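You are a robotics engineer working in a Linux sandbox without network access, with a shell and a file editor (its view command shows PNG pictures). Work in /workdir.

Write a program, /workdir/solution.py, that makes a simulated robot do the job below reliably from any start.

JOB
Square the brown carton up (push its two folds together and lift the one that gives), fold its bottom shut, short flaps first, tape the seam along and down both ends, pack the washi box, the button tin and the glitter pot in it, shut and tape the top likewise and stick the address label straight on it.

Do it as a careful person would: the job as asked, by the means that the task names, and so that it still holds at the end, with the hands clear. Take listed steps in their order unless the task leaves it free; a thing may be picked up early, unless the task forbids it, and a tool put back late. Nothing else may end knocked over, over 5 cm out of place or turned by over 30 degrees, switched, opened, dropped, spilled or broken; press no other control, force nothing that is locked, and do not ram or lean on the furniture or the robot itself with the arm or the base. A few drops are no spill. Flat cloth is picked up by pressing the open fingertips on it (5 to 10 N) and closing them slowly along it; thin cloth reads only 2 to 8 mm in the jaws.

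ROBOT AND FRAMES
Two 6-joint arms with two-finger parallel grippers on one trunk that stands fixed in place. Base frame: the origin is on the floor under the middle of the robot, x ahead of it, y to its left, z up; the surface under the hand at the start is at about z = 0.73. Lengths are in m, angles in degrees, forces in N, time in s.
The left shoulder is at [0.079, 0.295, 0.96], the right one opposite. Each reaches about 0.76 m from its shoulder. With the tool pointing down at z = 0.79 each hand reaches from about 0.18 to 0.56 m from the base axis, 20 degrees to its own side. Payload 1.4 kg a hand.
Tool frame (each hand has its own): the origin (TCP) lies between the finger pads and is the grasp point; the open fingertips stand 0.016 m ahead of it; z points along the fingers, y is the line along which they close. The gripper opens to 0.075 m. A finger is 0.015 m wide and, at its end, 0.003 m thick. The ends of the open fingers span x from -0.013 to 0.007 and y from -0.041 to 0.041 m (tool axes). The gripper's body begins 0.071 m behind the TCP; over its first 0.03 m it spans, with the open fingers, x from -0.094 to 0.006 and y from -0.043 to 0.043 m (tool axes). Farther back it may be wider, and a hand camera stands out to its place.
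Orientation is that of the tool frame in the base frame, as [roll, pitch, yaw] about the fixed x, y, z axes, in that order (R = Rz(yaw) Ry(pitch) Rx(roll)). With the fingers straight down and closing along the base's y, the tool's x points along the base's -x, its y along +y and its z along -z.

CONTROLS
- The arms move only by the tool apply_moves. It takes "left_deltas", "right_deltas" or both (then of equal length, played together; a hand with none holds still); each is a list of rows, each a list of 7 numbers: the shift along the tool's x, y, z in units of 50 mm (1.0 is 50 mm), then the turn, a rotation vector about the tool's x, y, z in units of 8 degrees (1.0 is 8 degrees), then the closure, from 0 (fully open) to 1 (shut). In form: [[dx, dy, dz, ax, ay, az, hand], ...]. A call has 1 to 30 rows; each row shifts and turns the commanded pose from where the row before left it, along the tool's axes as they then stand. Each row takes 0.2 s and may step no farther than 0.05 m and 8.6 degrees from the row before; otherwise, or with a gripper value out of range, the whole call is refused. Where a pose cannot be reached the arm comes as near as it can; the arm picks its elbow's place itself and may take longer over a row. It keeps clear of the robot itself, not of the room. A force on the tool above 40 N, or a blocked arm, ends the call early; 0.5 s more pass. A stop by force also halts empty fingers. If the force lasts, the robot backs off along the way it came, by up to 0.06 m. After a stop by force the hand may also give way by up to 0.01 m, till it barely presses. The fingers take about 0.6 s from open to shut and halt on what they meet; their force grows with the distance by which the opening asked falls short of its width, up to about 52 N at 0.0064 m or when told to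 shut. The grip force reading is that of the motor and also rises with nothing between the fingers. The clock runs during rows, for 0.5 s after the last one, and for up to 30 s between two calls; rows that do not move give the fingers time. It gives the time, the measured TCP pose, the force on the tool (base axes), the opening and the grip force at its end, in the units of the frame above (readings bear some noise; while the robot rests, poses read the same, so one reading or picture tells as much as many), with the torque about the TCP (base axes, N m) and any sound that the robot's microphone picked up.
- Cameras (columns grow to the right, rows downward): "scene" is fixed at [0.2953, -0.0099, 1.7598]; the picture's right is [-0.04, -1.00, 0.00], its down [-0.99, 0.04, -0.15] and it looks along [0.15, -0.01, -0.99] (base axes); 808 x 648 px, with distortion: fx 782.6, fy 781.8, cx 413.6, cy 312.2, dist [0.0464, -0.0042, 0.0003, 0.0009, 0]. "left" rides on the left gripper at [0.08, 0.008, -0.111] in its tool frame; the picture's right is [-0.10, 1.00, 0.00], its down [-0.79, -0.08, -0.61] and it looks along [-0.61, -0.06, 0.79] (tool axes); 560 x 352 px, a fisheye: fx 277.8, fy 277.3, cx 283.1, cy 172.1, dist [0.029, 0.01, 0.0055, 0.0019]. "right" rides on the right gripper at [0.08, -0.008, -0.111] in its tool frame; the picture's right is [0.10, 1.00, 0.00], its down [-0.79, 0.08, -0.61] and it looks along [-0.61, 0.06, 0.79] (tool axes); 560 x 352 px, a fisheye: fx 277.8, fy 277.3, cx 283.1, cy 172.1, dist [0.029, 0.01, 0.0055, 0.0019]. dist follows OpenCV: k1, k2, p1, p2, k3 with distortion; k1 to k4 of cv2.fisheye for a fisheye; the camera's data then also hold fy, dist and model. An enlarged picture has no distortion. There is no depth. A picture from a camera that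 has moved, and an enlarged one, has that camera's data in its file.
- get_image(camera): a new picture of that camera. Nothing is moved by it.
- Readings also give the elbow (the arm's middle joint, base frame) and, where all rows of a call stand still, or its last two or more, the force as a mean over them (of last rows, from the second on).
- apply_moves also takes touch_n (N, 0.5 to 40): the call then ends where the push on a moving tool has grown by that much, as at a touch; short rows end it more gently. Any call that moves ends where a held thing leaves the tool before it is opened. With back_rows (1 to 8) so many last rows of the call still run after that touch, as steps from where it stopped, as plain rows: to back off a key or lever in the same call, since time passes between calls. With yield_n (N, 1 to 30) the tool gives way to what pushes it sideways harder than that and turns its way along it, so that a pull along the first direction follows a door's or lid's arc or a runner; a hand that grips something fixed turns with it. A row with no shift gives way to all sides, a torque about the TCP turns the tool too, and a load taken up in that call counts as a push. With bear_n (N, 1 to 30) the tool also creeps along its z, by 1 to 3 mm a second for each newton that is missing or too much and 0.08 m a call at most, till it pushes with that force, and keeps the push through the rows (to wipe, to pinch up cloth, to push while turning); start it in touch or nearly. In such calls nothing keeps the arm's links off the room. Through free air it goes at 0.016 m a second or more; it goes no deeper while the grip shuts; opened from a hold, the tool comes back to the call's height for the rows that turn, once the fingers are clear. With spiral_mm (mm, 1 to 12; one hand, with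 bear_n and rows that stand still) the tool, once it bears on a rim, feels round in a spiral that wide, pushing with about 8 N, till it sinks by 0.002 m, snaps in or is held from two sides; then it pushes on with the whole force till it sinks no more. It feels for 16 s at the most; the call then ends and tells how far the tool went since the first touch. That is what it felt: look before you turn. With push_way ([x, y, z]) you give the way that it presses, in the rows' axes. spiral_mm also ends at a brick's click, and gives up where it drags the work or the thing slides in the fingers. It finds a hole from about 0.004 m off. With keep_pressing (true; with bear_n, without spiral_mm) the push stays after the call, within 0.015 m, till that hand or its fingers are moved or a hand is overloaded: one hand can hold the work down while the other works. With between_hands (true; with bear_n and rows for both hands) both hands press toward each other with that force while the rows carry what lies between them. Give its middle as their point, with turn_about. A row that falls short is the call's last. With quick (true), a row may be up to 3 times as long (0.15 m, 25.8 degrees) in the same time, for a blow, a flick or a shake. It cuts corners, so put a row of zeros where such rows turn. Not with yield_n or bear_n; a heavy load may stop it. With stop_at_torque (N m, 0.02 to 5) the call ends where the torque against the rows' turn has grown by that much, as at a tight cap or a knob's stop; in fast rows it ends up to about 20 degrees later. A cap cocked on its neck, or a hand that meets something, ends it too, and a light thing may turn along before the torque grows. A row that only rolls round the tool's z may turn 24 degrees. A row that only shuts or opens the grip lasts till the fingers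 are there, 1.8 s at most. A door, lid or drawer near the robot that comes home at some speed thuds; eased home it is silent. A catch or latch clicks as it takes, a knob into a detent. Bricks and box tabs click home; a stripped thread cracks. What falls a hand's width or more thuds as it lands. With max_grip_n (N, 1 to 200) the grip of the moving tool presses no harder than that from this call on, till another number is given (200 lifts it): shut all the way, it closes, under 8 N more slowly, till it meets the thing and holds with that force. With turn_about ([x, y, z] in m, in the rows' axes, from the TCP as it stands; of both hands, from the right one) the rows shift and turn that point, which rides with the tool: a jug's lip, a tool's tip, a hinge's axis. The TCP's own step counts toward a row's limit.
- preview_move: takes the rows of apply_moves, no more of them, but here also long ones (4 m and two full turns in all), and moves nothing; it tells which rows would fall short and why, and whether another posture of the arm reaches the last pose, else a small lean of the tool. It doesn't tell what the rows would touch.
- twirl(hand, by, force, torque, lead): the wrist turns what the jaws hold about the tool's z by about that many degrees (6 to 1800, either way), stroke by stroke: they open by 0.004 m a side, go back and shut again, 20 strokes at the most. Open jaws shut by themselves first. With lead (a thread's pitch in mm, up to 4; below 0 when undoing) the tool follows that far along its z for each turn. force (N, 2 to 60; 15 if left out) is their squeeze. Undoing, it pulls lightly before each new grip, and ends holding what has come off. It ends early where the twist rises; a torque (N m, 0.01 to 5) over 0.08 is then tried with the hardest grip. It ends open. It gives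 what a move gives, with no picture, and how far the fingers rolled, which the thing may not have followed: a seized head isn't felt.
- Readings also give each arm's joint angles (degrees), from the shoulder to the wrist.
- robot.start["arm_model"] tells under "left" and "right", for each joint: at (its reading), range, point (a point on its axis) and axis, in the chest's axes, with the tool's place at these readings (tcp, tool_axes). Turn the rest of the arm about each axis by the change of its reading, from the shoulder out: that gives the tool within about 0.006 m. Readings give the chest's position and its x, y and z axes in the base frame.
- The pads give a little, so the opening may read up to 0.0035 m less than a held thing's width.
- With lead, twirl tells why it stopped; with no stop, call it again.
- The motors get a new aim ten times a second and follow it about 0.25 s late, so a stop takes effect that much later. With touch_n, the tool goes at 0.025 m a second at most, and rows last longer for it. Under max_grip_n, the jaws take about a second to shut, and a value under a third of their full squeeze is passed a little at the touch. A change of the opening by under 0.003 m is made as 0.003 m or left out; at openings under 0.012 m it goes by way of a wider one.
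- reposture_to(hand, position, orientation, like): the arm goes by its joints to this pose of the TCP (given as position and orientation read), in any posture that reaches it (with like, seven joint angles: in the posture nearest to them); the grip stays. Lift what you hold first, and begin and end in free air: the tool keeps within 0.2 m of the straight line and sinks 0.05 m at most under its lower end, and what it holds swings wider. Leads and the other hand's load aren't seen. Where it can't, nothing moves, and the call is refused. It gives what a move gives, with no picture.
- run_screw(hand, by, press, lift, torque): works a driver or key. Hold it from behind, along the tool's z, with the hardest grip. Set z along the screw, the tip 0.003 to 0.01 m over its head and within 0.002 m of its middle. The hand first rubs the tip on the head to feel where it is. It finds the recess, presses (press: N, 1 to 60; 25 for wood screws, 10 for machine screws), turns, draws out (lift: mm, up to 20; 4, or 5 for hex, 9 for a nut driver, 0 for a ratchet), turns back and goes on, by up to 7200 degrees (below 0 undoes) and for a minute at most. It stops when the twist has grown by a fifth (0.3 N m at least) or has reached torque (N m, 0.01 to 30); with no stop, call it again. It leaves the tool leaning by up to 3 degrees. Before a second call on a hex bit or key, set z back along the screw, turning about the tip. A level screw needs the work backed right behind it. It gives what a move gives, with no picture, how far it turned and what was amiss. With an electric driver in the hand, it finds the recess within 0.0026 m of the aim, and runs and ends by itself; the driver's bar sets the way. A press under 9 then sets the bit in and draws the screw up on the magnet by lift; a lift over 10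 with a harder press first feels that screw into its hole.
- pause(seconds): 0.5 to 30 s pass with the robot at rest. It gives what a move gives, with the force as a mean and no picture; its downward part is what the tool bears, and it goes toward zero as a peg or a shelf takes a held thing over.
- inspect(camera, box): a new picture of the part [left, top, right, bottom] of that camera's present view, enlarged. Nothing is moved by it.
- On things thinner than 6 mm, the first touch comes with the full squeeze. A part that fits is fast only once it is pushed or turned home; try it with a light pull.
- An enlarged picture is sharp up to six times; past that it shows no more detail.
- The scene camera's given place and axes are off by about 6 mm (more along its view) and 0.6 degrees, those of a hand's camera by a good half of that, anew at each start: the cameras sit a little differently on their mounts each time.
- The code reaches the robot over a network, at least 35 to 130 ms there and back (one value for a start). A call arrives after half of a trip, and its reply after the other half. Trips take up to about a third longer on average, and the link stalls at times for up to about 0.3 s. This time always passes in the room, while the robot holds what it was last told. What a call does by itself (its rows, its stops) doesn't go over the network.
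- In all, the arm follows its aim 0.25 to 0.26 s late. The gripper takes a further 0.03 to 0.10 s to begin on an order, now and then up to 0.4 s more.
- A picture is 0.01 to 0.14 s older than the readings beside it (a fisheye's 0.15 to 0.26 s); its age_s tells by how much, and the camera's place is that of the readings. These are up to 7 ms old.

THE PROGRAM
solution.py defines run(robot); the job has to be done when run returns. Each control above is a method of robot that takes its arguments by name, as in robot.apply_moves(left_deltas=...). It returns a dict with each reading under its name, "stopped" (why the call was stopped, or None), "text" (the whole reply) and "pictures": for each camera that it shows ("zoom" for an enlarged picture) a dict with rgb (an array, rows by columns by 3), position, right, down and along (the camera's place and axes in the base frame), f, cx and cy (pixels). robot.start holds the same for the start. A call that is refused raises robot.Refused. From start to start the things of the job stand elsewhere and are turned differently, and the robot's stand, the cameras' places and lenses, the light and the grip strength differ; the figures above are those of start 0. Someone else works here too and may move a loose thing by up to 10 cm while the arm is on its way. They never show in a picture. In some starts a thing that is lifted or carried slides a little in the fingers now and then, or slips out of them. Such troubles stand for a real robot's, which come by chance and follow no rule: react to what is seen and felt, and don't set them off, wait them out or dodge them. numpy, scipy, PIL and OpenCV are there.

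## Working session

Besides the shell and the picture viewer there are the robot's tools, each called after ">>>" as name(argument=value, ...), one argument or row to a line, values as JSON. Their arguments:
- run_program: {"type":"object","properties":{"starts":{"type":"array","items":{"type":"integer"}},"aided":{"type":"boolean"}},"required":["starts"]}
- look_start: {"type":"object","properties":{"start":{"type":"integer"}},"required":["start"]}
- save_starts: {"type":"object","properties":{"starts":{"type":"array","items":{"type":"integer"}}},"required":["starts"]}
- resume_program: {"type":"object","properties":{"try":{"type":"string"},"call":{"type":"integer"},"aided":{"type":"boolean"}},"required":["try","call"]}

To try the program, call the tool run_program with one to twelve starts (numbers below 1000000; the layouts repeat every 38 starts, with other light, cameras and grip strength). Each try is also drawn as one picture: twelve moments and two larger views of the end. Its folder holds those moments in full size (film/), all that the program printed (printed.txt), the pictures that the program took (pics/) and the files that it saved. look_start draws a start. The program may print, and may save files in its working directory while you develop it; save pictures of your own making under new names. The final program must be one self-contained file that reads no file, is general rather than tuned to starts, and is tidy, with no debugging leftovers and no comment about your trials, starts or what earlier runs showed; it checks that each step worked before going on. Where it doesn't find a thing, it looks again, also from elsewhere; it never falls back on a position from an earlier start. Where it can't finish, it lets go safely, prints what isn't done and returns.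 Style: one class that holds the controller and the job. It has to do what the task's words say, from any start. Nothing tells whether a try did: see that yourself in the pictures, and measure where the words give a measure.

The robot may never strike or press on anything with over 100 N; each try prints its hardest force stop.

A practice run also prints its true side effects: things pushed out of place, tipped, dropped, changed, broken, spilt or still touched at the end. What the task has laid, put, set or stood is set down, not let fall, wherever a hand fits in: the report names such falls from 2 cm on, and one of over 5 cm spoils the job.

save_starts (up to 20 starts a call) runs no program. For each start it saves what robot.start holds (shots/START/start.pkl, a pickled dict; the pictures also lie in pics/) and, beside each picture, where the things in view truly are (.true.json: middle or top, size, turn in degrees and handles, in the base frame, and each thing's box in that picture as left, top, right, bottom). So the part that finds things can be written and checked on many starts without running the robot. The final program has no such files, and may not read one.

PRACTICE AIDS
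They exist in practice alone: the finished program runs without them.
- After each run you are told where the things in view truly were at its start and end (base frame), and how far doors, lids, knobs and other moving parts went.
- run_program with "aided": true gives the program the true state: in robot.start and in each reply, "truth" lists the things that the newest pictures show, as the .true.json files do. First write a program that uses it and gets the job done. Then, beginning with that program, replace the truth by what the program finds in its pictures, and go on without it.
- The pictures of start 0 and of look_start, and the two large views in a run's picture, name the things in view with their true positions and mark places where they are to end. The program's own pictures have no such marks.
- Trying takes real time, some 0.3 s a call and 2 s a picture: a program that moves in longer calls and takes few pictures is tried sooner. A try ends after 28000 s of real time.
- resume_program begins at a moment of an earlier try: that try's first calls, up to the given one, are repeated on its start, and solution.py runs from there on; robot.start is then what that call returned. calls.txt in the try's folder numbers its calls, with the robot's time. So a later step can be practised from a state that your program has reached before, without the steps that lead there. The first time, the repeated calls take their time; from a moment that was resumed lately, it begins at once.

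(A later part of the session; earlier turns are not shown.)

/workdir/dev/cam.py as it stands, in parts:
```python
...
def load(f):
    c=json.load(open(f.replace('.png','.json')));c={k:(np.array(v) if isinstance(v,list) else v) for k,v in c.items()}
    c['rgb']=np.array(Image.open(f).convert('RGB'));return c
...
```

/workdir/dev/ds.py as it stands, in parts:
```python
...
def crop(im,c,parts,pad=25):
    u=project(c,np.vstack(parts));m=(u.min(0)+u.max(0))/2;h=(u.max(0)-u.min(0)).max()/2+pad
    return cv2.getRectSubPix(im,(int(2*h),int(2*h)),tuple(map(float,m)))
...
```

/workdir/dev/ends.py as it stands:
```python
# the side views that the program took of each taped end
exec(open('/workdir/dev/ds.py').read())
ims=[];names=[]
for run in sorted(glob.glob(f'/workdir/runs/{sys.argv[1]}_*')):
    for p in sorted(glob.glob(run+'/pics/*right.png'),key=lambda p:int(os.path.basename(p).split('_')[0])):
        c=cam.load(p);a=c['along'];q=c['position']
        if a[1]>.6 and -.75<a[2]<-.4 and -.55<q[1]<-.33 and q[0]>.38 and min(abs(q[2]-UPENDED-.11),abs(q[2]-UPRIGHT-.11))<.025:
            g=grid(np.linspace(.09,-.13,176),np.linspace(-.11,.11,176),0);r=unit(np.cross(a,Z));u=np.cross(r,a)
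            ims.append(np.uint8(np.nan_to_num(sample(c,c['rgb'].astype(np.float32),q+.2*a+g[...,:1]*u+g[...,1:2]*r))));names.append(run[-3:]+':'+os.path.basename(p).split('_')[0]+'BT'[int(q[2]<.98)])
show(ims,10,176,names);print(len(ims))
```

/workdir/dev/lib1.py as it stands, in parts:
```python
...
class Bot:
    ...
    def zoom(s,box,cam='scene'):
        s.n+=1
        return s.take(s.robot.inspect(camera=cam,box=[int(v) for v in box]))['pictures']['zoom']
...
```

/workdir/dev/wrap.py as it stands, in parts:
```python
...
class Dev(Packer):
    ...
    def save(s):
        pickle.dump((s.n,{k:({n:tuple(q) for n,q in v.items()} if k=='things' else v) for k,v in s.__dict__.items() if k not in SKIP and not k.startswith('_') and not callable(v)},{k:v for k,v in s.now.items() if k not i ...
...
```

>>> run_program(
  starts=[287,288,289,290,291,292,293,294,295,296,297,298],
)

```text
start 287: the program ran to its end; ended at 1292 s after 717 calls; force stops 0; side effects: none; picture: runs/167_start287/film.png
truly, at the start (base frame, m): brown carton middle [0.385, -0.198, 0.732], turned -71.0 degrees; washi box middle [0.514, 0.149, 0.75], turned 110.0 degrees; brown carton inside top [0.345, -0.212, 0.813], turned -71.0 degrees; button tin middle [0.453, 0.074, 0.752], turned 123.0 degrees; glitter pot middle [0.418, 0.157, 0.761], turned 113.0 degrees; address label middle [0.328, 0.07, 0.811], turned 113.0 degrees; label feeder middle [0.304, 0.06, 0.773], turned 113.0 degrees; card mat middle [0.394, 0.098, 0.733], turned 113.0 degrees; brown carton left bottom flap middle [0.295, -0.198, 0.738], turned to 0.0 degrees (shut 90.0, open 0.0); brown carton left wall middle [0.375, -0.17, 0.738], turned to 2.0 degrees (shut 90.0, open 0.0); brown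 carton front bottom flap middle [0.301, -0.228, 0.732], turned to 0.0 degrees (shut 90.0, open 0.0); brown carton left top flap middle [0.455, -0.142, 0.738], turned to 0.0 degrees (shut 90.0, open 0.0); brown carton front top flap middle [0.469, -0.169, 0.732], turned to 0.0 degrees (shut 90.0, open 0.0); brown carton back bottom flap middle [0.353, -0.379, 0.741], turned to 0.0 degrees (shut 90.0, open 0.0); brown carton back wall middle [0.437, -0.349, 0.741], turned to 178.0 degrees (shut 90.0, open 0.0); brown carton back top flap middle [0.521, -0.32, 0.741], turned to 0.0 degrees (shut 90.0, open 0.0)
truly, at the end (base frame, m): brown carton middle [0.494, -0.198, 0.78], turned -81.0 degrees; glitter pot middle [0.39, -0.213, 0.758], turned 39.0 degrees; address label middle [0.382, -0.209, 0.83], turned -171.0 degrees; label feeder middle [0.304, 0.06, 0.773], turned 113.0 degrees; card mat middle [0.394, 0.097, 0.733], turned 113.0 degrees
truly, parts that move: brown carton left bottom flap turns from 90 (shut) to 0 (open) degrees: 0 at the start, 0 to 157.9 on the way, 89.7 at the end; brown carton left wall turns from 90 (shut) to 0 (open) degrees: 2 at the start, 2 to 135 on the way, 91.7 at the end; brown carton front bottom flap turns from 90 (shut) to 0 (open) degrees: 0 at the start, 0 to 90.4 on the way, 90 at the end; brown carton left top flap turns from 90 (shut) to 0 (open) degrees: 0 at the start, 0 to 122.8 on the way, 90 at the end; brown carton front top flap turns from 90 (shut) to 0 (open) degrees: 0 at the start, -4.6 to 90.3 on the way, 90.2 at the end; brown carton back bottom flap turns from 90 (shut) to 0 (open) degrees: 0 at the start, -22.2 to 90.5 on the way, 90 at the end; brown carton back wall turns from 90 (shut) to 0 (open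) degrees: 178 at the start, 45 to 178 on the way, 88.3 at the end; brown carton back top flap turns from 90 (shut) to 0 (open) degrees: 0 at the start, -8 to 90.3 on the way, 90.3 at the end

start 288: the program ran to its end; ended at 1443 s after 797 calls; force stops 0; side effects: none; picture: runs/167_start288/film.png
truly, at the start (base frame, m): washi box middle [0.571, 0.227, 0.75], turned -108.0 degrees; brown carton inside top [0.442, -0.094, 0.813], turned -91.0 degrees; button tin middle [0.664, 0.248, 0.752], turned -95.0 degrees; glitter pot middle [0.641, 0.161, 0.761], turned -105.0 degrees; address label middle [0.766, 0.174, 0.811], turned -105.0 degrees; brown carton left bottom flap middle [0.4, -0.063, 0.738], turned to 0.0 degrees (shut 90.0, open 0.0); brown carton front bottom flap middle [0.395, -0.093, 0.732], turned to 0.0 degrees (shut 90.0, open 0.0); brown carton back bottom flap middle [0.393, -0.253, 0.741], turned to 0.0 degrees (shut 90.0, open 0.0); brown carton left wall middle [0.485, -0.064, 0.738], turned to 2.0 degrees (shut 90.0, open 0.0); brown carton back wall middle [0.482, -0.254, 0.741], turned to 178.0 degrees (shut 90.0, open 0.0); brown carton left top flap middle [0.57, -0.065, 0.738], turned to 0.0 degrees (shut 90.0, open 0.0); brown carton front top flap middle [0.573, -0.095, 0.732], turned to 0.0 degrees (shut 90.0, open 0.0); brown carton back top flap middle [0.571, -0.255, 0.741], turned to 0.0 degrees (shut 90.0, open 0.0)
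truly, at the end (base frame, m): brown carton middle [0.538, -0.099, 0.78], turned -60.0 degrees; glitter pot middle [0.442, -0.156, 0.758], turned -118.0 degrees; address label middle [0.439, -0.161, 0.83], turned -150.0 degrees
truly, parts that move: brown carton left bottom flap turns from 90 (shut) to 0 (open) degrees: 0 at the start, 0 to 164.4 on the way, 89.7 at the end; brown carton front bottom flap turns from 90 (shut) to 0 (open) degrees: 0 at the start, -3.9 to 90.5 on the way, 90 at the end; brown carton back bottom flap turns from 90 (shut) to 0 (open) degrees: 0 at the start, -14.3 to 90.4 on the way, 90 at the end; brown carton left wall turns from 90 (shut) to 0 (open) degrees: 2 at the start, 2 to 135 on the way, 87.9 at the end; brown carton back wall turns from 90 (shut) to 0 (open) degrees: 178 at the start, 45 to 178 on the way, 92.1 at the end; brown carton left top flap turns from 90 (shut) to 0 (open) degrees: 0 at the start, 0 to 112.5 on the way, 90 at the end; brown carton front top flap turns from 90 (shut) to 0 (open) degrees: 0 at the start, -2 to 90.3 on the way, 90.2 at the end; brown carton back top flap turns from 90 (shut) to 0 (open) degrees: 0 at the start, -3.8 to 90.3 on the way, 90.3 at the end

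start 289: the program ran to its end; ended at 1683 s after 959 calls; force stops 0; side effects: none; picture: runs/167_start289/film.png
truly, at the start (base frame, m): brown carton middle [0.484, -0.195, 0.732], turned -90.0 degrees; washi box middle [0.744, 0.171, 0.75], turned 117.0 degrees; brown carton inside top [0.441, -0.195, 0.813], turned -90.0 degrees; button tin middle [0.693, 0.09, 0.752], turned 130.0 degrees; glitter pot middle [0.648, 0.168, 0.761], turned 120.0 degrees; address label middle [0.57, 0.07, 0.811], turned 120.0 degrees; brown carton left bottom flap middle [0.399, -0.165, 0.738], turned to 0.0 degrees (shut 90.0, open 0.0); label feeder middle [0.547, 0.057, 0.773], turned 120.0 degrees; brown carton front bottom flap middle [0.395, -0.195, 0.732], turned to 0.0 degrees (shut 90.0, open 0.0); brown carton left wall middle [0.484, -0.165, 0.738], turned to 2.0 degrees (shut 90.0, open 0.0); brown carton back bottom flap middle [0.395, -0.355, 0.741], turned to 0.0 degrees (shut 90.0, open 0.0); brown carton left top flap middle [0.569, -0.165, 0.738], turned to 0.0 degrees (shut 90.0, open 0.0); card mat middle [0.632, 0.106, 0.733], turned 120.0 degrees; brown carton back wall middle [0.484, -0.355, 0.741], turned to 178.0 degrees (shut 90.0, open 0.0); brown carton front top flap middle [0.572, -0.195, 0.732], turned to 0.0 degrees (shut 90.0, open 0.0); brown carton back top flap middle [0.572, -0.355, 0.741], turned to 0.0 degrees (shut 90.0, open 0.0)
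truly, at the end (base frame, m): brown carton middle [0.546, -0.215, 0.78], turned -95.0 degrees; washi box middle [0.489, -0.177, 0.751], turned -95.0 degrees; address label middle [0.438, -0.206, 0.83], turned 179.0 degrees
truly, parts that move: brown carton left bottom flap turns from 90 (shut) to 0 (open) degrees: 0 at the start, 0 to 168.9 on the way, 89.7 at the end; brown carton front bottom flap turns from 90 (shut) to 0 (open) degrees: 0 at the start, -2.5 to 90.7 on the way, 90 at the end; brown carton left wall turns from 90 (shut) to 0 (open) degrees: 2 at the start, 2 to 135 on the way, 87.9 at the end; brown carton back bottom flap turns from 90 (shut) to 0 (open) degrees: 0 at the start, -13.9 to 90.5 on the way, 90 at the end; brown carton left top flap turns from 90 (shut) to 0 (open) degrees: 0 at the start, -0.8 to 114.6 on the way, 90 at the end; brown carton back wall turns from 90 (shut) to 0 (open) degrees: 178 at the start, 45 to 178 on the way, 92.1 at the end; brown carton front top flap turns from 90 (shut) to 0 (open) degrees: 0 at the start, -1.7 to 90.3 on the way, 90.2 at the end; brown carton back top flap turns from 90 (shut) to 0 (open) degrees: 0 at the start, -5.3 to 90.3 on the way, 90.3 at the end

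start 290: the program ran to its end; ended at 1476 s after 822 calls; force stops 1, the hardest at 40 N; side effects: none; picture: runs/167_start290/film.png
truly, at the start (base frame, m): washi box middle [0.672, 0.053, 0.75], turned 57.0 degrees; brown carton inside top [0.36, -0.184, 0.813], turned -92.0 degrees; button tin middle [0.576, 0.057, 0.752], turned 70.0 degrees; glitter pot middle [0.621, 0.135, 0.761], turned 60.0 degrees; address label middle [0.497, 0.155, 0.811], turned 60.0 degrees; brown carton left bottom flap middle [0.318, -0.152, 0.738], turned to 0.0 degrees (shut 90.0, open 0.0); brown carton front bottom flap middle [0.313, -0.182, 0.732], turned to 0.0 degrees (shut 90.0, open 0.0); brown carton left wall middle [0.403, -0.155, 0.738], turned to 2.0 degrees (shut 90.0, open 0.0); brown carton back bottom flap middle [0.308, -0.342, 0.741], turned to 0.0 degrees (shut 90.0, open 0.0); brown carton back wall middle [0.396, -0.345, 0.741], turned to 178.0 degrees (shut 90.0, open 0.0); brown carton left top flap middle [0.488, -0.158, 0.738], turned to 0.0 degrees (shut 90.0, open 0.0); brown carton front top flap middle [0.491, -0.188, 0.732], turned to 0.0 degrees (shut 90.0, open 0.0); brown carton back top flap middle [0.485, -0.348, 0.741], turned to 0.0 degrees (shut 90.0, open 0.0); label feeder middle [0.475, 0.168, 0.773], turned 60.0 degrees; card mat middle [0.56, 0.118, 0.733], turned 60.0 degrees; carton leaflet middle [0.73, -0.299, 0.863], turned -97.0 degrees
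truly, at the end (base frame, m): brown carton middle [0.515, -0.173, 0.78], turned -77.0 degrees; washi box middle [0.457, -0.157, 0.751], turned 103.0 degrees; brown carton inside top [0.435, -0.192, 0.738], turned -77.0 degrees; glitter pot middle [0.4, -0.207, 0.759], turned 116.0 degrees; address label middle [0.414, -0.199, 0.831], turned 11.0 degrees; label feeder middle [0.475, 0.168, 0.773], turned 60.0 degrees
truly, parts that move: brown carton left bottom flap turns from 90 (shut) to 0 (open) degrees: 0 at the start, 0 to 157.9 on the way, 89.7 at the end; brown carton front bottom flap turns from 90 (shut) to 0 (open) degrees: 0 at the start, -1.5 to 90.4 on the way, 90 at the end; brown carton left wall turns from 90 (shut) to 0 (open) degrees: 2 at the start, 2 to 135 on the way, 91.7 at the end; brown carton back bottom flap turns from 90 (shut) to 0 (open) degrees: 0 at the start, -19.2 to 90.5 on the way, 90 at the end; brown carton back wall turns from 90 (shut) to 0 (open) degrees: 178 at the start, 45 to 178 on the way, 88.3 at the end; brown carton left top flap turns from 90 (shut) to 0 (open) degrees: 0 at the start, 0 to 114.1 on the way, 89.9 at the end; brown carton front top flap turns from 90 (shut) to 0 (open) degrees: 0 at the start, -2.5 to 90.3 on the way, 90.1 at the end; brown carton back top flap turns from 90 (shut) to 0 (open) degrees: 0 at the start, -0.9 to 90.3 on the way, 90.2 at the end

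start 291: the program ran to its end; ended at 1910 s after 992 calls; force stops 0; side effects: none; picture: runs/167_start291/film.png
truly, at the start (base frame, m): brown carton middle [0.53, -0.116, 0.732], turned -98.0 degrees; washi box middle [0.419, 0.287, 0.75], turned -134.0 degrees; brown carton inside top [0.489, -0.111, 0.813], turned -98.0 degrees; button tin middle [0.513, 0.266, 0.752], turned -121.0 degrees; glitter pot middle [0.454, 0.198, 0.761], turned -131.0 degrees; address label middle [0.572, 0.155, 0.811], turned -131.0 degrees; card mat middle [0.517, 0.202, 0.733], turned -131.0 degrees; label feeder middle [0.591, 0.138, 0.773], turned -131.0 degrees; brown carton left bottom flap middle [0.45, -0.075, 0.738], turned to 0.0 degrees (shut 90.0, open 0.0); brown carton front bottom flap middle [0.442, -0.104, 0.732], turned to 0.0 degrees (shut 90.0, open 0.0); brown carton back bottom flap middle [0.421, -0.263, 0.741], turned to 0.0 degrees (shut 90.0, open 0.0); brown carton left wall middle [0.535, -0.086, 0.738], turned to 2.0 degrees (shut 90.0, open 0.0); brown carton back wall middle [0.509, -0.275, 0.741], turned to 178.0 degrees (shut 90.0, open 0.0); brown carton left top flap middle [0.619, -0.098, 0.738], turned to 0.0 degrees (shut 90.0, open 0.0); brown carton front top flap middle [0.618, -0.129, 0.732], turned to 0.0 degrees (shut 90.0, open 0.0)
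truly, at the end (base frame, m): brown carton middle [0.521, -0.098, 0.78], turned -60.0 degrees; glitter pot middle [0.428, -0.143, 0.758], turned 78.0 degrees; address label middle [0.429, -0.153, 0.83], turned -147.0 degrees; card mat middle [0.53, 0.195, 0.733], turned -131.0 degrees; brown carton left wall middle [0.394, -0.045, 0.78], turned to 88.1 degrees (shut 90.0, open 0.0); brown carton left top flap middle [0.416, -0.08, 0.824], turned to 90.0 degrees (shut 90.0, open 0.0)
truly, parts that move: brown carton left bottom flap turns from 90 (shut) to 0 (open) degrees: 0 at the start, 0 to 168.9 on the way, 89.7 at the end; brown carton front bottom flap turns from 90 (shut) to 0 (open) degrees: 0 at the start, -0.2 to 90.6 on the way, 90 at the end; brown carton back bottom flap turns from 90 (shut) to 0 (open) degrees: 0 at the start, -21.9 to 90.5 on the way, 90 at the end; brown carton left wall turns from 90 (shut) to 0 (open) degrees: 2 at the start, 2 to 135 on the way, 88.1 at the end; brown carton back wall turns from 90 (shut) to 0 (open) degrees: 178 at the start, 45 to 178 on the way, 91.9 at the end; brown carton left top flap turns from 90 (shut) to 0 (open) degrees: 0 at the start, 0 to 115.8 on the way, 90 at the end; brown carton front top flap turns from 90 (shut) to 0 (open) degrees: 0 at the start, -6.6 to 90.3 on the way, 90.1 at the end; brown carton back top flap turns from 90 (shut) to 0 (open) degrees: 0 at the start, -10.7 to 90.3 on the way, 90.3 at the end

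start 292: the program ran to its end; ended at 1391 s after 777 calls; force stops 0; side effects: none; picture: runs/167_start292/film.png
truly, at the start (base frame, m): brown carton middle [0.465, -0.049, 0.732], turned -92.0 degrees; washi box middle [0.588, 0.405, 0.75], turned 169.0 degrees; brown carton inside top [0.423, -0.048, 0.813], turned -92.0 degrees; button tin middle [0.621, 0.315, 0.752], turned -178.0 degrees; glitter pot middle [0.532, 0.327, 0.761], turned 172.0 degrees; address label middle [0.561, 0.205, 0.811], turned 172.0 degrees; brown carton left bottom flap middle [0.381, -0.016, 0.738], turned to 0.0 degrees (shut 90.0, open 0.0); brown carton front bottom flap middle [0.376, -0.046, 0.732], turned to 0.0 degrees (shut 90.0, open 0.0); brown carton back bottom flap middle [0.371, -0.206, 0.741], turned to 0.0 degrees (shut 90.0, open 0.0); brown carton left wall middle [0.466, -0.019, 0.738], turned to 2.0 degrees (shut 90.0, open 0.0); brown carton back wall middle [0.46, -0.209, 0.741], turned to 178.0 degrees (shut 90.0, open 0.0); brown carton left top flap middle [0.55, -0.022, 0.738], turned to 0.0 degrees (shut 90.0, open 0.0); brown carton front top flap middle [0.553, -0.052, 0.732], turned to 0.0 degrees (shut 90.0, open 0.0); brown carton back top flap middle [0.548, -0.212, 0.741], turned to 0.0 degrees (shut 90.0, open 0.0); label feeder middle [0.557, 0.179, 0.773], turned 172.0 degrees
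truly, at the end (base frame, m): brown carton middle [0.541, -0.127, 0.78], turned -74.0 degrees; glitter pot middle [0.43, -0.158, 0.758], turned 119.0 degrees; address label middle [0.432, -0.16, 0.83], turned -163.0 degrees; label feeder middle [0.557, 0.179, 0.773], turned 172.0 degrees; card mat middle [0.571, 0.276, 0.733], turned 172.0 degrees
truly, parts that move: brown carton left bottom flap turns from 90 (shut) to 0 (open) degrees: 0 at the start, 0 to 165.4 on the way, 89.7 at the end; brown carton front bottom flap turns from 90 (shut) to 0 (open) degrees: 0 at the start, -5.9 to 90.6 on the way, 90 at the end; brown carton back bottom flap turns from 90 (shut) to 0 (open) degrees: 0 at the start, -19.6 to 90.4 on the way, 90 at the end; brown carton left wall turns from 90 (shut) to 0 (open) degrees: 2 at the start, 2 to 135 on the way, 87.8 at the end; brown carton back wall turns from 90 (shut) to 0 (open) degrees: 178 at the start, 45 to 178 on the way, 92.2 at the end; brown carton left top flap turns from 90 (shut) to 0 (open) degrees: 0 at the start, 0 to 111.7 on the way, 90 at the end; brown carton front top flap turns from 90 (shut) to 0 (open) degrees: 0 at the start, -1.4 to 90.3 on the way, 90.2 at the end; brown carton back top flap turns from 90 (shut) to 0 (open) degrees: 0 at the start, -4.8 to 90.3 on the way, 90.3 at the end

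start 293: the program ran to its end; ended at 1485 s after 781 calls; force stops 0; side effects: none; picture: runs/167_start293/film.png
truly, at the start (base frame, m): brown carton middle [0.496, -0.191, 0.732], turned -81.0 degrees; washi box middle [0.71, 0.138, 0.75], turned 107.0 degrees; brown carton inside top [0.455, -0.198, 0.813], turned -81.0 degrees; button tin middle [0.646, 0.067, 0.752], turned 120.0 degrees; glitter pot middle [0.615, 0.151, 0.761], turned 110.0 degrees; address label middle [0.521, 0.069, 0.811], turned 110.0 degrees; label feeder middle [0.496, 0.06, 0.773], turned 110.0 degrees; brown carton left bottom flap middle [0.408, -0.176, 0.738], turned to 0.0 degrees (shut 90.0, open 0.0); brown carton front bottom flap middle [0.409, -0.206, 0.732], turned to 0.0 degrees (shut 90.0, open 0.0); brown carton left wall middle [0.491, -0.162, 0.738], turned to 2.0 degrees (shut 90.0, open 0.0); brown carton back bottom flap middle [0.435, -0.364, 0.741], turned to 0.0 degrees (shut 90.0, open 0.0); brown carton back wall middle [0.522, -0.349, 0.741], turned to 178.0 degrees (shut 90.0, open 0.0); brown carton left top flap middle [0.575, -0.148, 0.738], turned to 0.0 degrees (shut 90.0, open 0.0); brown carton front top flap middle [0.584, -0.177, 0.732], turned to 0.0 degrees (shut 90.0, open 0.0); card mat middle [0.588, 0.093, 0.733], turned 110.0 degrees; brown carton back top flap middle [0.61, -0.335, 0.741], turned to 0.0 degrees (shut 90.0, open 0.0)
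truly, at the end (base frame, m): brown carton middle [0.538, -0.22, 0.78], turned -111.0 degrees; washi box middle [0.499, -0.164, 0.751], turned -114.0 degrees; address label middle [0.441, -0.189, 0.83], turned 161.0 degrees; label feeder middle [0.497, 0.062, 0.773], turned 110.0 degrees
truly, parts that move: brown carton left bottom flap turns from 90 (shut) to 0 (open) degrees: 0 at the start, 0 to 162.4 on the way, 89.7 at the end; brown carton front bottom flap turns from 90 (shut) to 0 (open) degrees: 0 at the start, -1.5 to 90.5 on the way, 90 at the end; brown carton left wall turns from 90 (shut) to 0 (open) degrees: 2 at the start, 2 to 135 on the way, 87.8 at the end; brown carton back bottom flap turns from 90 (shut) to 0 (open) degrees: 0 at the start, -21.5 to 90.4 on the way, 90 at the end; brown carton back wall turns from 90 (shut) to 0 (open) degrees: 178 at the start, 45 to 178 on the way, 92.2 at the end; brown carton left top flap turns from 90 (shut) to 0 (open) degrees: 0 at the start, 0 to 119.3 on the way, 90 at the end; brown carton front top flap turns from 90 (shut) to 0 (open) degrees: 0 at the start, -6.5 to 90.3 on the way, 90.2 at the end; brown carton back top flap turns from 90 (shut) to 0 (open) degrees: 0 at the start, -4.6 to 90.3 on the way, 90.3 at the end

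start 294: the program ran to its end; ended at 1649 s after 888 calls; force stops 1, the hardest at 48 N; side effects: none; picture: runs/167_start294/film.png
truly, at the start (base frame, m): brown carton middle [0.471, -0.135, 0.732], turned -67.0 degrees; washi box middle [0.658, 0.101, 0.75], turned 71.0 degrees; brown carton inside top [0.432, -0.151, 0.813], turned -67.0 degrees; button tin middle [0.564, 0.081, 0.752], turned 84.0 degrees; glitter pot middle [0.588, 0.167, 0.761], turned 74.0 degrees; address label middle [0.464, 0.155, 0.811], turned 74.0 degrees; brown carton left bottom flap middle [0.381, -0.14, 0.738], turned to 0.0 degrees (shut 90.0, open 0.0); brown carton front bottom flap middle [0.389, -0.169, 0.732], turned to 0.0 degrees (shut 90.0, open 0.0); brown carton left wall middle [0.459, -0.107, 0.738], turned to 2.0 degrees (shut 90.0, open 0.0); label feeder middle [0.439, 0.163, 0.773], turned 74.0 degrees; brown carton back bottom flap middle [0.45, -0.317, 0.741], turned to 0.0 degrees (shut 90.0, open 0.0); brown carton left top flap middle [0.538, -0.074, 0.738], turned to 0.0 degrees (shut 90.0, open 0.0); brown carton back wall middle [0.532, -0.282, 0.741], turned to 178.0 degrees (shut 90.0, open 0.0); brown carton front top flap middle [0.553, -0.101, 0.732], turned to 0.0 degrees (shut 90.0, open 0.0); brown carton back top flap middle [0.614, -0.248, 0.741], turned to 0.0 degrees (shut 90.0, open 0.0); card mat middle [0.533, 0.136, 0.733], turned 74.0 degrees
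truly, at the end (base frame, m): brown carton middle [0.529, -0.124, 0.78], turned -72.0 degrees; washi box middle [0.467, -0.102, 0.751], turned 104.0 degrees; glitter pot middle [0.407, -0.148, 0.759], turned -40.0 degrees; address label middle [0.429, -0.151, 0.83], turned 12.0 degrees; label feeder middle [0.439, 0.163, 0.773], turned 74.0 degrees; card mat middle [0.533, 0.136, 0.733], turned 74.0 degrees
truly, parts that move: brown carton left bottom flap turns from 90 (shut) to 0 (open) degrees: 0 at the start, 0 to 158.5 on the way, 89.7 at the end; brown carton front bottom flap turns from 90 (shut) to 0 (open) degrees: 0 at the start, -0.5 to 90.4 on the way, 90 at the end; brown carton left wall turns from 90 (shut) to 0 (open) degrees: 2 at the start, 2 to 135 on the way, 91.7 at the end; brown carton back bottom flap turns from 90 (shut) to 0 (open) degrees: 0 at the start, -20.3 to 90.5 on the way, 90 at the end; brown carton left top flap turns from 90 (shut) to 0 (open) degrees: 0 at the start, 0 to 117.5 on the way, 89.9 at the end; brown carton back wall turns from 90 (shut) to 0 (open) degrees: 178 at the start, 45 to 178 on the way, 88.3 at the end; brown carton front top flap turns from 90 (shut) to 0 (open) degrees: 0 at the start, -6.4 to 90.3 on the way, 90.1 at the end; brown carton back top flap turns from 90 (shut) to 0 (open) degrees: 0 at the start, -2 to 90.3 on the way, 90.2 at the end

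start 295: the program ran to its end; ended at 1401 s after 752 calls; force stops 0; side effects: none; picture: runs/167_start295/film.png
truly, at the start (base frame, m): brown carton middle [0.422, -0.149, 0.732], turned -57.0 degrees; washi box middle [0.42, 0.312, 0.75], turned -168.0 degrees; brown carton inside top [0.387, -0.172, 0.813], turned -57.0 degrees; button tin middle [0.485, 0.242, 0.752], turned -155.0 degrees; glitter pot middle [0.398, 0.219, 0.761], turned -165.0 degrees; address label middle [0.471, 0.117, 0.811], turned -165.0 degrees; brown carton left bottom flap middle [0.334, -0.171, 0.738], turned to 0.0 degrees (shut 90.0, open 0.0); brown carton left wall middle [0.405, -0.124, 0.738], turned to 2.0 degrees (shut 90.0, open 0.0); brown carton front bottom flap middle [0.348, -0.198, 0.732], turned to 0.0 degrees (shut 90.0, open 0.0); brown carton left top flap middle [0.476, -0.077, 0.738], turned to 0.0 degrees (shut 90.0, open 0.0); brown carton front top flap middle [0.496, -0.1, 0.732], turned to 0.0 degrees (shut 90.0, open 0.0); label feeder middle [0.477, 0.092, 0.773], turned -165.0 degrees; card mat middle [0.453, 0.187, 0.733], turned -165.0 degrees; brown carton back bottom flap middle [0.436, -0.331, 0.741], turned to 0.0 degrees (shut 90.0, open 0.0); brown carton back wall middle [0.51, -0.283, 0.741], turned to 178.0 degrees (shut 90.0, open 0.0); brown carton back top flap middle [0.584, -0.234, 0.741], turned to 0.0 degrees (shut 90.0, open 0.0)
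truly, at the end (base frame, m): brown carton middle [0.523, -0.16, 0.78], turned -73.0 degrees; glitter pot middle [0.426, -0.199, 0.758], turned 91.0 degrees; address label middle [0.481, -0.174, 0.83], turned -163.0 degrees; card mat middle [0.453, 0.188, 0.733], turned -165.0 degrees; label feeder middle [0.478, 0.094, 0.773], turned -166.0 degrees
truly, parts that move: brown carton left bottom flap turns from 90 (shut) to 0 (open) degrees: 0 at the start, 0 to 158.2 on the way, 89.7 at the end; brown carton left wall turns from 90 (shut) to 0 (open) degrees: 2 at the start, 2 to 135 on the way, 91.2 at the end; brown carton front bottom flap turns from 90 (shut) to 0 (open) degrees: 0 at the start, -1.5 to 90.5 on the way, 90 at the end; brown carton left top flap turns from 90 (shut) to 0 (open) degrees: 0 at the start, 0 to 113.8 on the way, 90 at the end; brown carton front top flap turns from 90 (shut) to 0 (open) degrees: 0 at the start, -6.8 to 90.3 on the way, 90.3 at the end; brown carton back bottom flap turns from 90 (shut) to 0 (open) degrees: 0 at the start, -21.3 to 90.5 on the way, 90 at the end; brown carton back wall turns from 90 (shut) to 0 (open) degrees: 178 at the start, 45 to 178 on the way, 88.7 at the end; brown carton back top flap turns from 90 (shut) to 0 (open) degrees: 0 at the start, -1.1 to 90.3 on the way, 90.2 at the end

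start 296: the program ran to its end; ended at 1527 s after 828 calls; force stops 0; side effects: none; picture: runs/167_start296/film.png
truly, at the start (base frame, m): brown carton middle [0.487, -0.065, 0.732], turned -109.0 degrees; washi box middle [0.624, 0.291, 0.75], turned 108.0 degrees; brown carton inside top [0.447, -0.052, 0.813], turned -109.0 degrees; button tin middle [0.561, 0.218, 0.752], turned 121.0 degrees; glitter pot middle [0.528, 0.302, 0.761], turned 111.0 degrees; address label middle [0.436, 0.217, 0.811], turned 111.0 degrees; label feeder middle [0.411, 0.208, 0.773], turned 111.0 degrees; brown carton front bottom flap middle [0.403, -0.037, 0.732], turned to 0.0 degrees (shut 90.0, open 0.0); brown carton back bottom flap middle [0.351, -0.189, 0.741], turned to 0.0 degrees (shut 90.0, open 0.0); brown carton left bottom flap middle [0.416, -0.01, 0.738], turned to 0.0 degrees (shut 90.0, open 0.0); card mat middle [0.503, 0.244, 0.733], turned 111.0 degrees; brown carton left wall middle [0.496, -0.037, 0.738], turned to 2.0 degrees (shut 90.0, open 0.0); brown carton back wall middle [0.436, -0.217, 0.741], turned to 178.0 degrees (shut 90.0, open 0.0); brown carton left top flap middle [0.577, -0.064, 0.738], turned to 0.0 degrees (shut 90.0, open 0.0); brown carton front top flap middle [0.571, -0.094, 0.732], turned to 0.0 degrees (shut 90.0, open 0.0); brown carton back top flap middle [0.52, -0.245, 0.741], turned to 0.0 degrees (shut 90.0, open 0.0)
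truly, at the end (base frame, m): brown carton middle [0.544, -0.116, 0.78], turned -76.0 degrees; washi box middle [0.461, -0.118, 0.75], turned -76.0 degrees; brown carton inside top [0.465, -0.136, 0.738], turned -76.0 degrees; address label middle [0.432, -0.154, 0.83], turned -174.0 degrees; label feeder middle [0.412, 0.207, 0.773], turned 111.0 degrees; card mat middle [0.503, 0.243, 0.733], turned 111.0 degrees; brown carton left wall middle [0.437, -0.028, 0.78], turned to 89.8 degrees (shut 90.0, open 0.0)
truly, parts that move: brown carton front bottom flap turns from 90 (shut) to 0 (open) degrees: 0 at the start, -1.9 to 91 on the way, 90 at the end; brown carton back bottom flap turns from 90 (shut) to 0 (open) degrees: 0 at the start, -19.6 to 90.8 on the way, 90 at the end; brown carton left bottom flap turns from 90 (shut) to 0 (open) degrees: 0 at the start, 0 to 162.1 on the way, 89.7 at the end; brown carton left wall turns from 90 (shut) to 0 (open) degrees: 2 at the start, 2 to 135 on the way, 89.8 at the end; brown carton back wall turns from 90 (shut) to 0 (open) degrees: 178 at the start, 45 to 178 on the way, 90.2 at the end; brown carton left top flap turns from 90 (shut) to 0 (open) degrees: 0 at the start, 0 to 114.8 on the way, 90 at the end; brown carton front top flap turns from 90 (shut) to 0 (open) degrees: 0 at the start, -2.4 to 90.3 on the way, 90.2 at the end; brown carton back top flap turns from 90 (shut) to 0 (open) degrees: 0 at the start, -2.3 to 90.3 on the way, 90.3 at the end

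start 297: the program ran to its end; ended at 1571 s after 895 calls; force stops 2, the hardest at 52 N; side effects: none; picture: runs/167_start297/film.png
truly, at the start (base frame, m): washi box middle [0.49, 0.266, 0.75], turned -178.0 degrees; brown carton inside top [0.484, -0.187, 0.813], turned -94.0 degrees; button tin middle [0.543, 0.186, 0.752], turned -165.0 degrees; glitter pot middle [0.453, 0.178, 0.761], turned -175.0 degrees; address label middle [0.508, 0.065, 0.811], turned -175.0 degrees; brown carton left bottom flap middle [0.444, -0.154, 0.738], turned to 0.0 degrees (shut 90.0, open 0.0); brown carton front bottom flap middle [0.438, -0.184, 0.732], turned to 0.0 degrees (shut 90.0, open 0.0); label feeder middle [0.51, 0.039, 0.773], turned -175.0 degrees; card mat middle [0.502, 0.137, 0.733], turned -175.0 degrees; brown carton back bottom flap middle [0.425, -0.343, 0.741], turned to 0.0 degrees (shut 90.0, open 0.0); brown carton left wall middle [0.529, -0.16, 0.738], turned to 2.0 degrees (shut 90.0, open 0.0); brown carton right bottom flap middle [0.427, -0.373, 0.735], turned to -0.0 degrees (shut 90.0, open 0.0); brown carton back wall middle [0.514, -0.35, 0.741], turned to 178.0 degrees (shut 90.0, open 0.0); brown carton right wall middle [0.512, -0.38, 0.735], turned to 2.0 degrees (shut 90.0, open 0.0); brown carton left top flap middle [0.613, -0.167, 0.738], turned to 0.0 degrees (shut 90.0, open 0.0); brown carton front top flap middle [0.615, -0.197, 0.732], turned to 0.0 degrees (shut 90.0, open 0.0)
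truly, at the end (base frame, m): brown carton middle [0.535, -0.179, 0.78], turned -75.0 degrees; glitter pot middle [0.433, -0.211, 0.758], turned 97.0 degrees; address label middle [0.494, -0.2, 0.83], turned -164.0 degrees; card mat middle [0.51, 0.151, 0.733], turned -178.0 degrees; label feeder middle [0.514, 0.054, 0.773], turned -178.0 degrees
truly, parts that move: brown carton left bottom flap turns from 90 (shut) to 0 (open) degrees: 0 at the start, 0 to 159.7 on the way, 89.7 at the end; brown carton front bottom flap turns from 90 (shut) to 0 (open) degrees: 0 at the start, -9.4 to 90.5 on the way, 90 at the end; brown carton back bottom flap turns from 90 (shut) to 0 (open) degrees: 0 at the start, -17.4 to 90.4 on the way, 90 at the end; brown carton left wall turns from 90 (shut) to 0 (open) degrees: 2 at the start, 2 to 135 on the way, 87.8 at the end; brown carton right bottom flap turns from 90 (shut) to 0 (open) degrees: -0 at the start, -0.4 to 150.6 on the way, 89.7 at the end; brown carton back wall turns from 90 (shut) to 0 (open) degrees: 178 at the start, 45 to 178 on the way, 92.2 at the end; brown carton right wall turns from 90 (shut) to 0 (open) degrees: 2 at the start, 2 to 135 on the way, 87.8 at the end; brown carton left top flap turns from 90 (shut) to 0 (open) degrees: 0 at the start, 0 to 114 on the way, 90 at the end

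start 298: the program ran to its end; ended at 1734 s after 961 calls; force stops 1, the hardest at 40 N; side effects: none; picture: runs/167_start298/film.png
truly, at the start (base frame, m): brown carton middle [0.434, -0.145, 0.732], turned -90.0 degrees; washi box middle [0.524, 0.319, 0.75], turned -168.0 degrees; brown carton inside top [0.391, -0.145, 0.813], turned -90.0 degrees; button tin middle [0.589, 0.249, 0.752], turned -155.0 degrees; glitter pot middle [0.503, 0.225, 0.761], turned -165.0 degrees; address label middle [0.577, 0.124, 0.811], turned -165.0 degrees; brown carton left bottom flap middle [0.349, -0.115, 0.738], turned to 0.0 degrees (shut 90.0, open 0.0); brown carton front bottom flap middle [0.345, -0.145, 0.732], turned to 0.0 degrees (shut 90.0, open 0.0); card mat middle [0.558, 0.193, 0.733], turned -165.0 degrees; brown carton left wall middle [0.434, -0.115, 0.738], turned to 2.0 degrees (shut 90.0, open 0.0); label feeder middle [0.584, 0.099, 0.773], turned -165.0 degrees; brown carton back bottom flap middle [0.345, -0.305, 0.741], turned to 0.0 degrees (shut 90.0, open 0.0); brown carton left top flap middle [0.518, -0.115, 0.738], turned to 0.0 degrees (shut 90.0, open 0.0); brown carton front top flap middle [0.522, -0.145, 0.732], turned to 0.0 degrees (shut 90.0, open 0.0); brown carton back wall middle [0.434, -0.305, 0.741], turned to 178.0 degrees (shut 90.0, open 0.0); brown carton back top flap middle [0.522, -0.305, 0.741], turned to 0.0 degrees (shut 90.0, open 0.0)
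truly, at the end (base frame, m): brown carton middle [0.521, -0.149, 0.78], turned -72.0 degrees; glitter pot middle [0.425, -0.19, 0.758], turned 83.0 degrees; address label middle [0.467, -0.155, 0.83], turned -156.0 degrees
truly, parts that move: brown carton left bottom flap turns from 90 (shut) to 0 (open) degrees: 0 at the start, 0 to 152.9 on the way, 89.7 at the end; brown carton front bottom flap turns from 90 (shut) to 0 (open) degrees: 0 at the start, -0.4 to 90.4 on the way, 90 at the end; brown carton left wall turns from 90 (shut) to 0 (open) degrees: 2 at the start, 2 to 134.8 on the way, 90.6 at the end; brown carton back bottom flap turns from 90 (shut) to 0 (open) degrees: 0 at the start, -20.8 to 90.4 on the way, 90 at the end; brown carton left top flap turns from 90 (shut) to 0 (open) degrees: 0 at the start, 0 to 117.4 on the way, 90 at the end; brown carton front top flap turns from 90 (shut) to 0 (open) degrees: 0 at the start, -2.8 to 90.3 on the way, 90.3 at the end; brown carton back wall turns from 90 (shut) to 0 (open) degrees: 178 at the start, 45.2 to 178 on the way, 89.4 at the end; brown carton back top flap turns from 90 (shut) to 0 (open) degrees: 0 at the start, -1.1 to 90.3 on the way, 90.2 at the end
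```

```bash
cd /workdir; for d in runs/167_*; do echo $d $(cat $d/printed.txt); done; python3 dev/ends.py 167; python3 - <<'E'
from PIL import Image,ImageDraw
import glob,json
W=Image.new('RGB',(1600,1300))
for r,s in enumerate((294,296,298,289)):
    fs=sorted(glob.glob(f'/workdir/runs/167_start{s}/pics/*zoom.png'),key=lambda f:int(f.split('/')[-1].split('_')[0]))
    F=[json.load(open(f[:-3]+'json'))['f'] for f in fs]
    print(s,[(f.split('/')[-1][:-9],int(x)) for f,x in list(zip(fs,F))[-9:]])
    big=[i for i in range(len(fs)-9,len(fs)) if F[i]>1.5*F[-1]]
    for i,k in enumerate(big+[big[-1]+1]):
        im=Image.open(fs[k]).convert('RGB')
        if k not in big: w,h=im.size;im=im.crop((w//4,h//4,3*w//4,3*h//4))
        im=im.resize((400,325));ImageDraw.Draw(im).text((4,4),f'{s} {fs[k].split("/")[-1]}',fill='blue');W.paste(im,(400*i,325*r))
W.save('/workdir/tmp/n.png')
E
```

```text
runs/167_start287
runs/167_start288
runs/167_start289
runs/167_start290
runs/167_start291
runs/167_start292
runs/167_start293
runs/167_start294
runs/167_start295
runs/167_start296
runs/167_start297
runs/167_start298
59
294 [('859', 1173), ('868', 1190), ('869', 1078), ('882', 2317), ('884', 2317), ('918', 1192), ('919', 1022), ('920', 1206), ('928', 1173)]
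296 [('813', 1225), ('819', 1017), ('827', 1225), ('828', 1017), ('840', 2400), ('843', 2400), ('864', 1225), ('865', 1037), ('866', 1222)]
298 [('954', 1243), ('960', 1191), ('961', 1191), ('974', 2460), ('976', 2460), ('978', 2460), ('999', 1241), ('1000', 1054), ('1001', 1243)]
289 [('900', 1134), ('908', 1205), ('909', 1134), ('922', 2352), ('924', 2352), ('926', 2352), ('949', 1205), ('950', 1021), ('951', 1205)]
```

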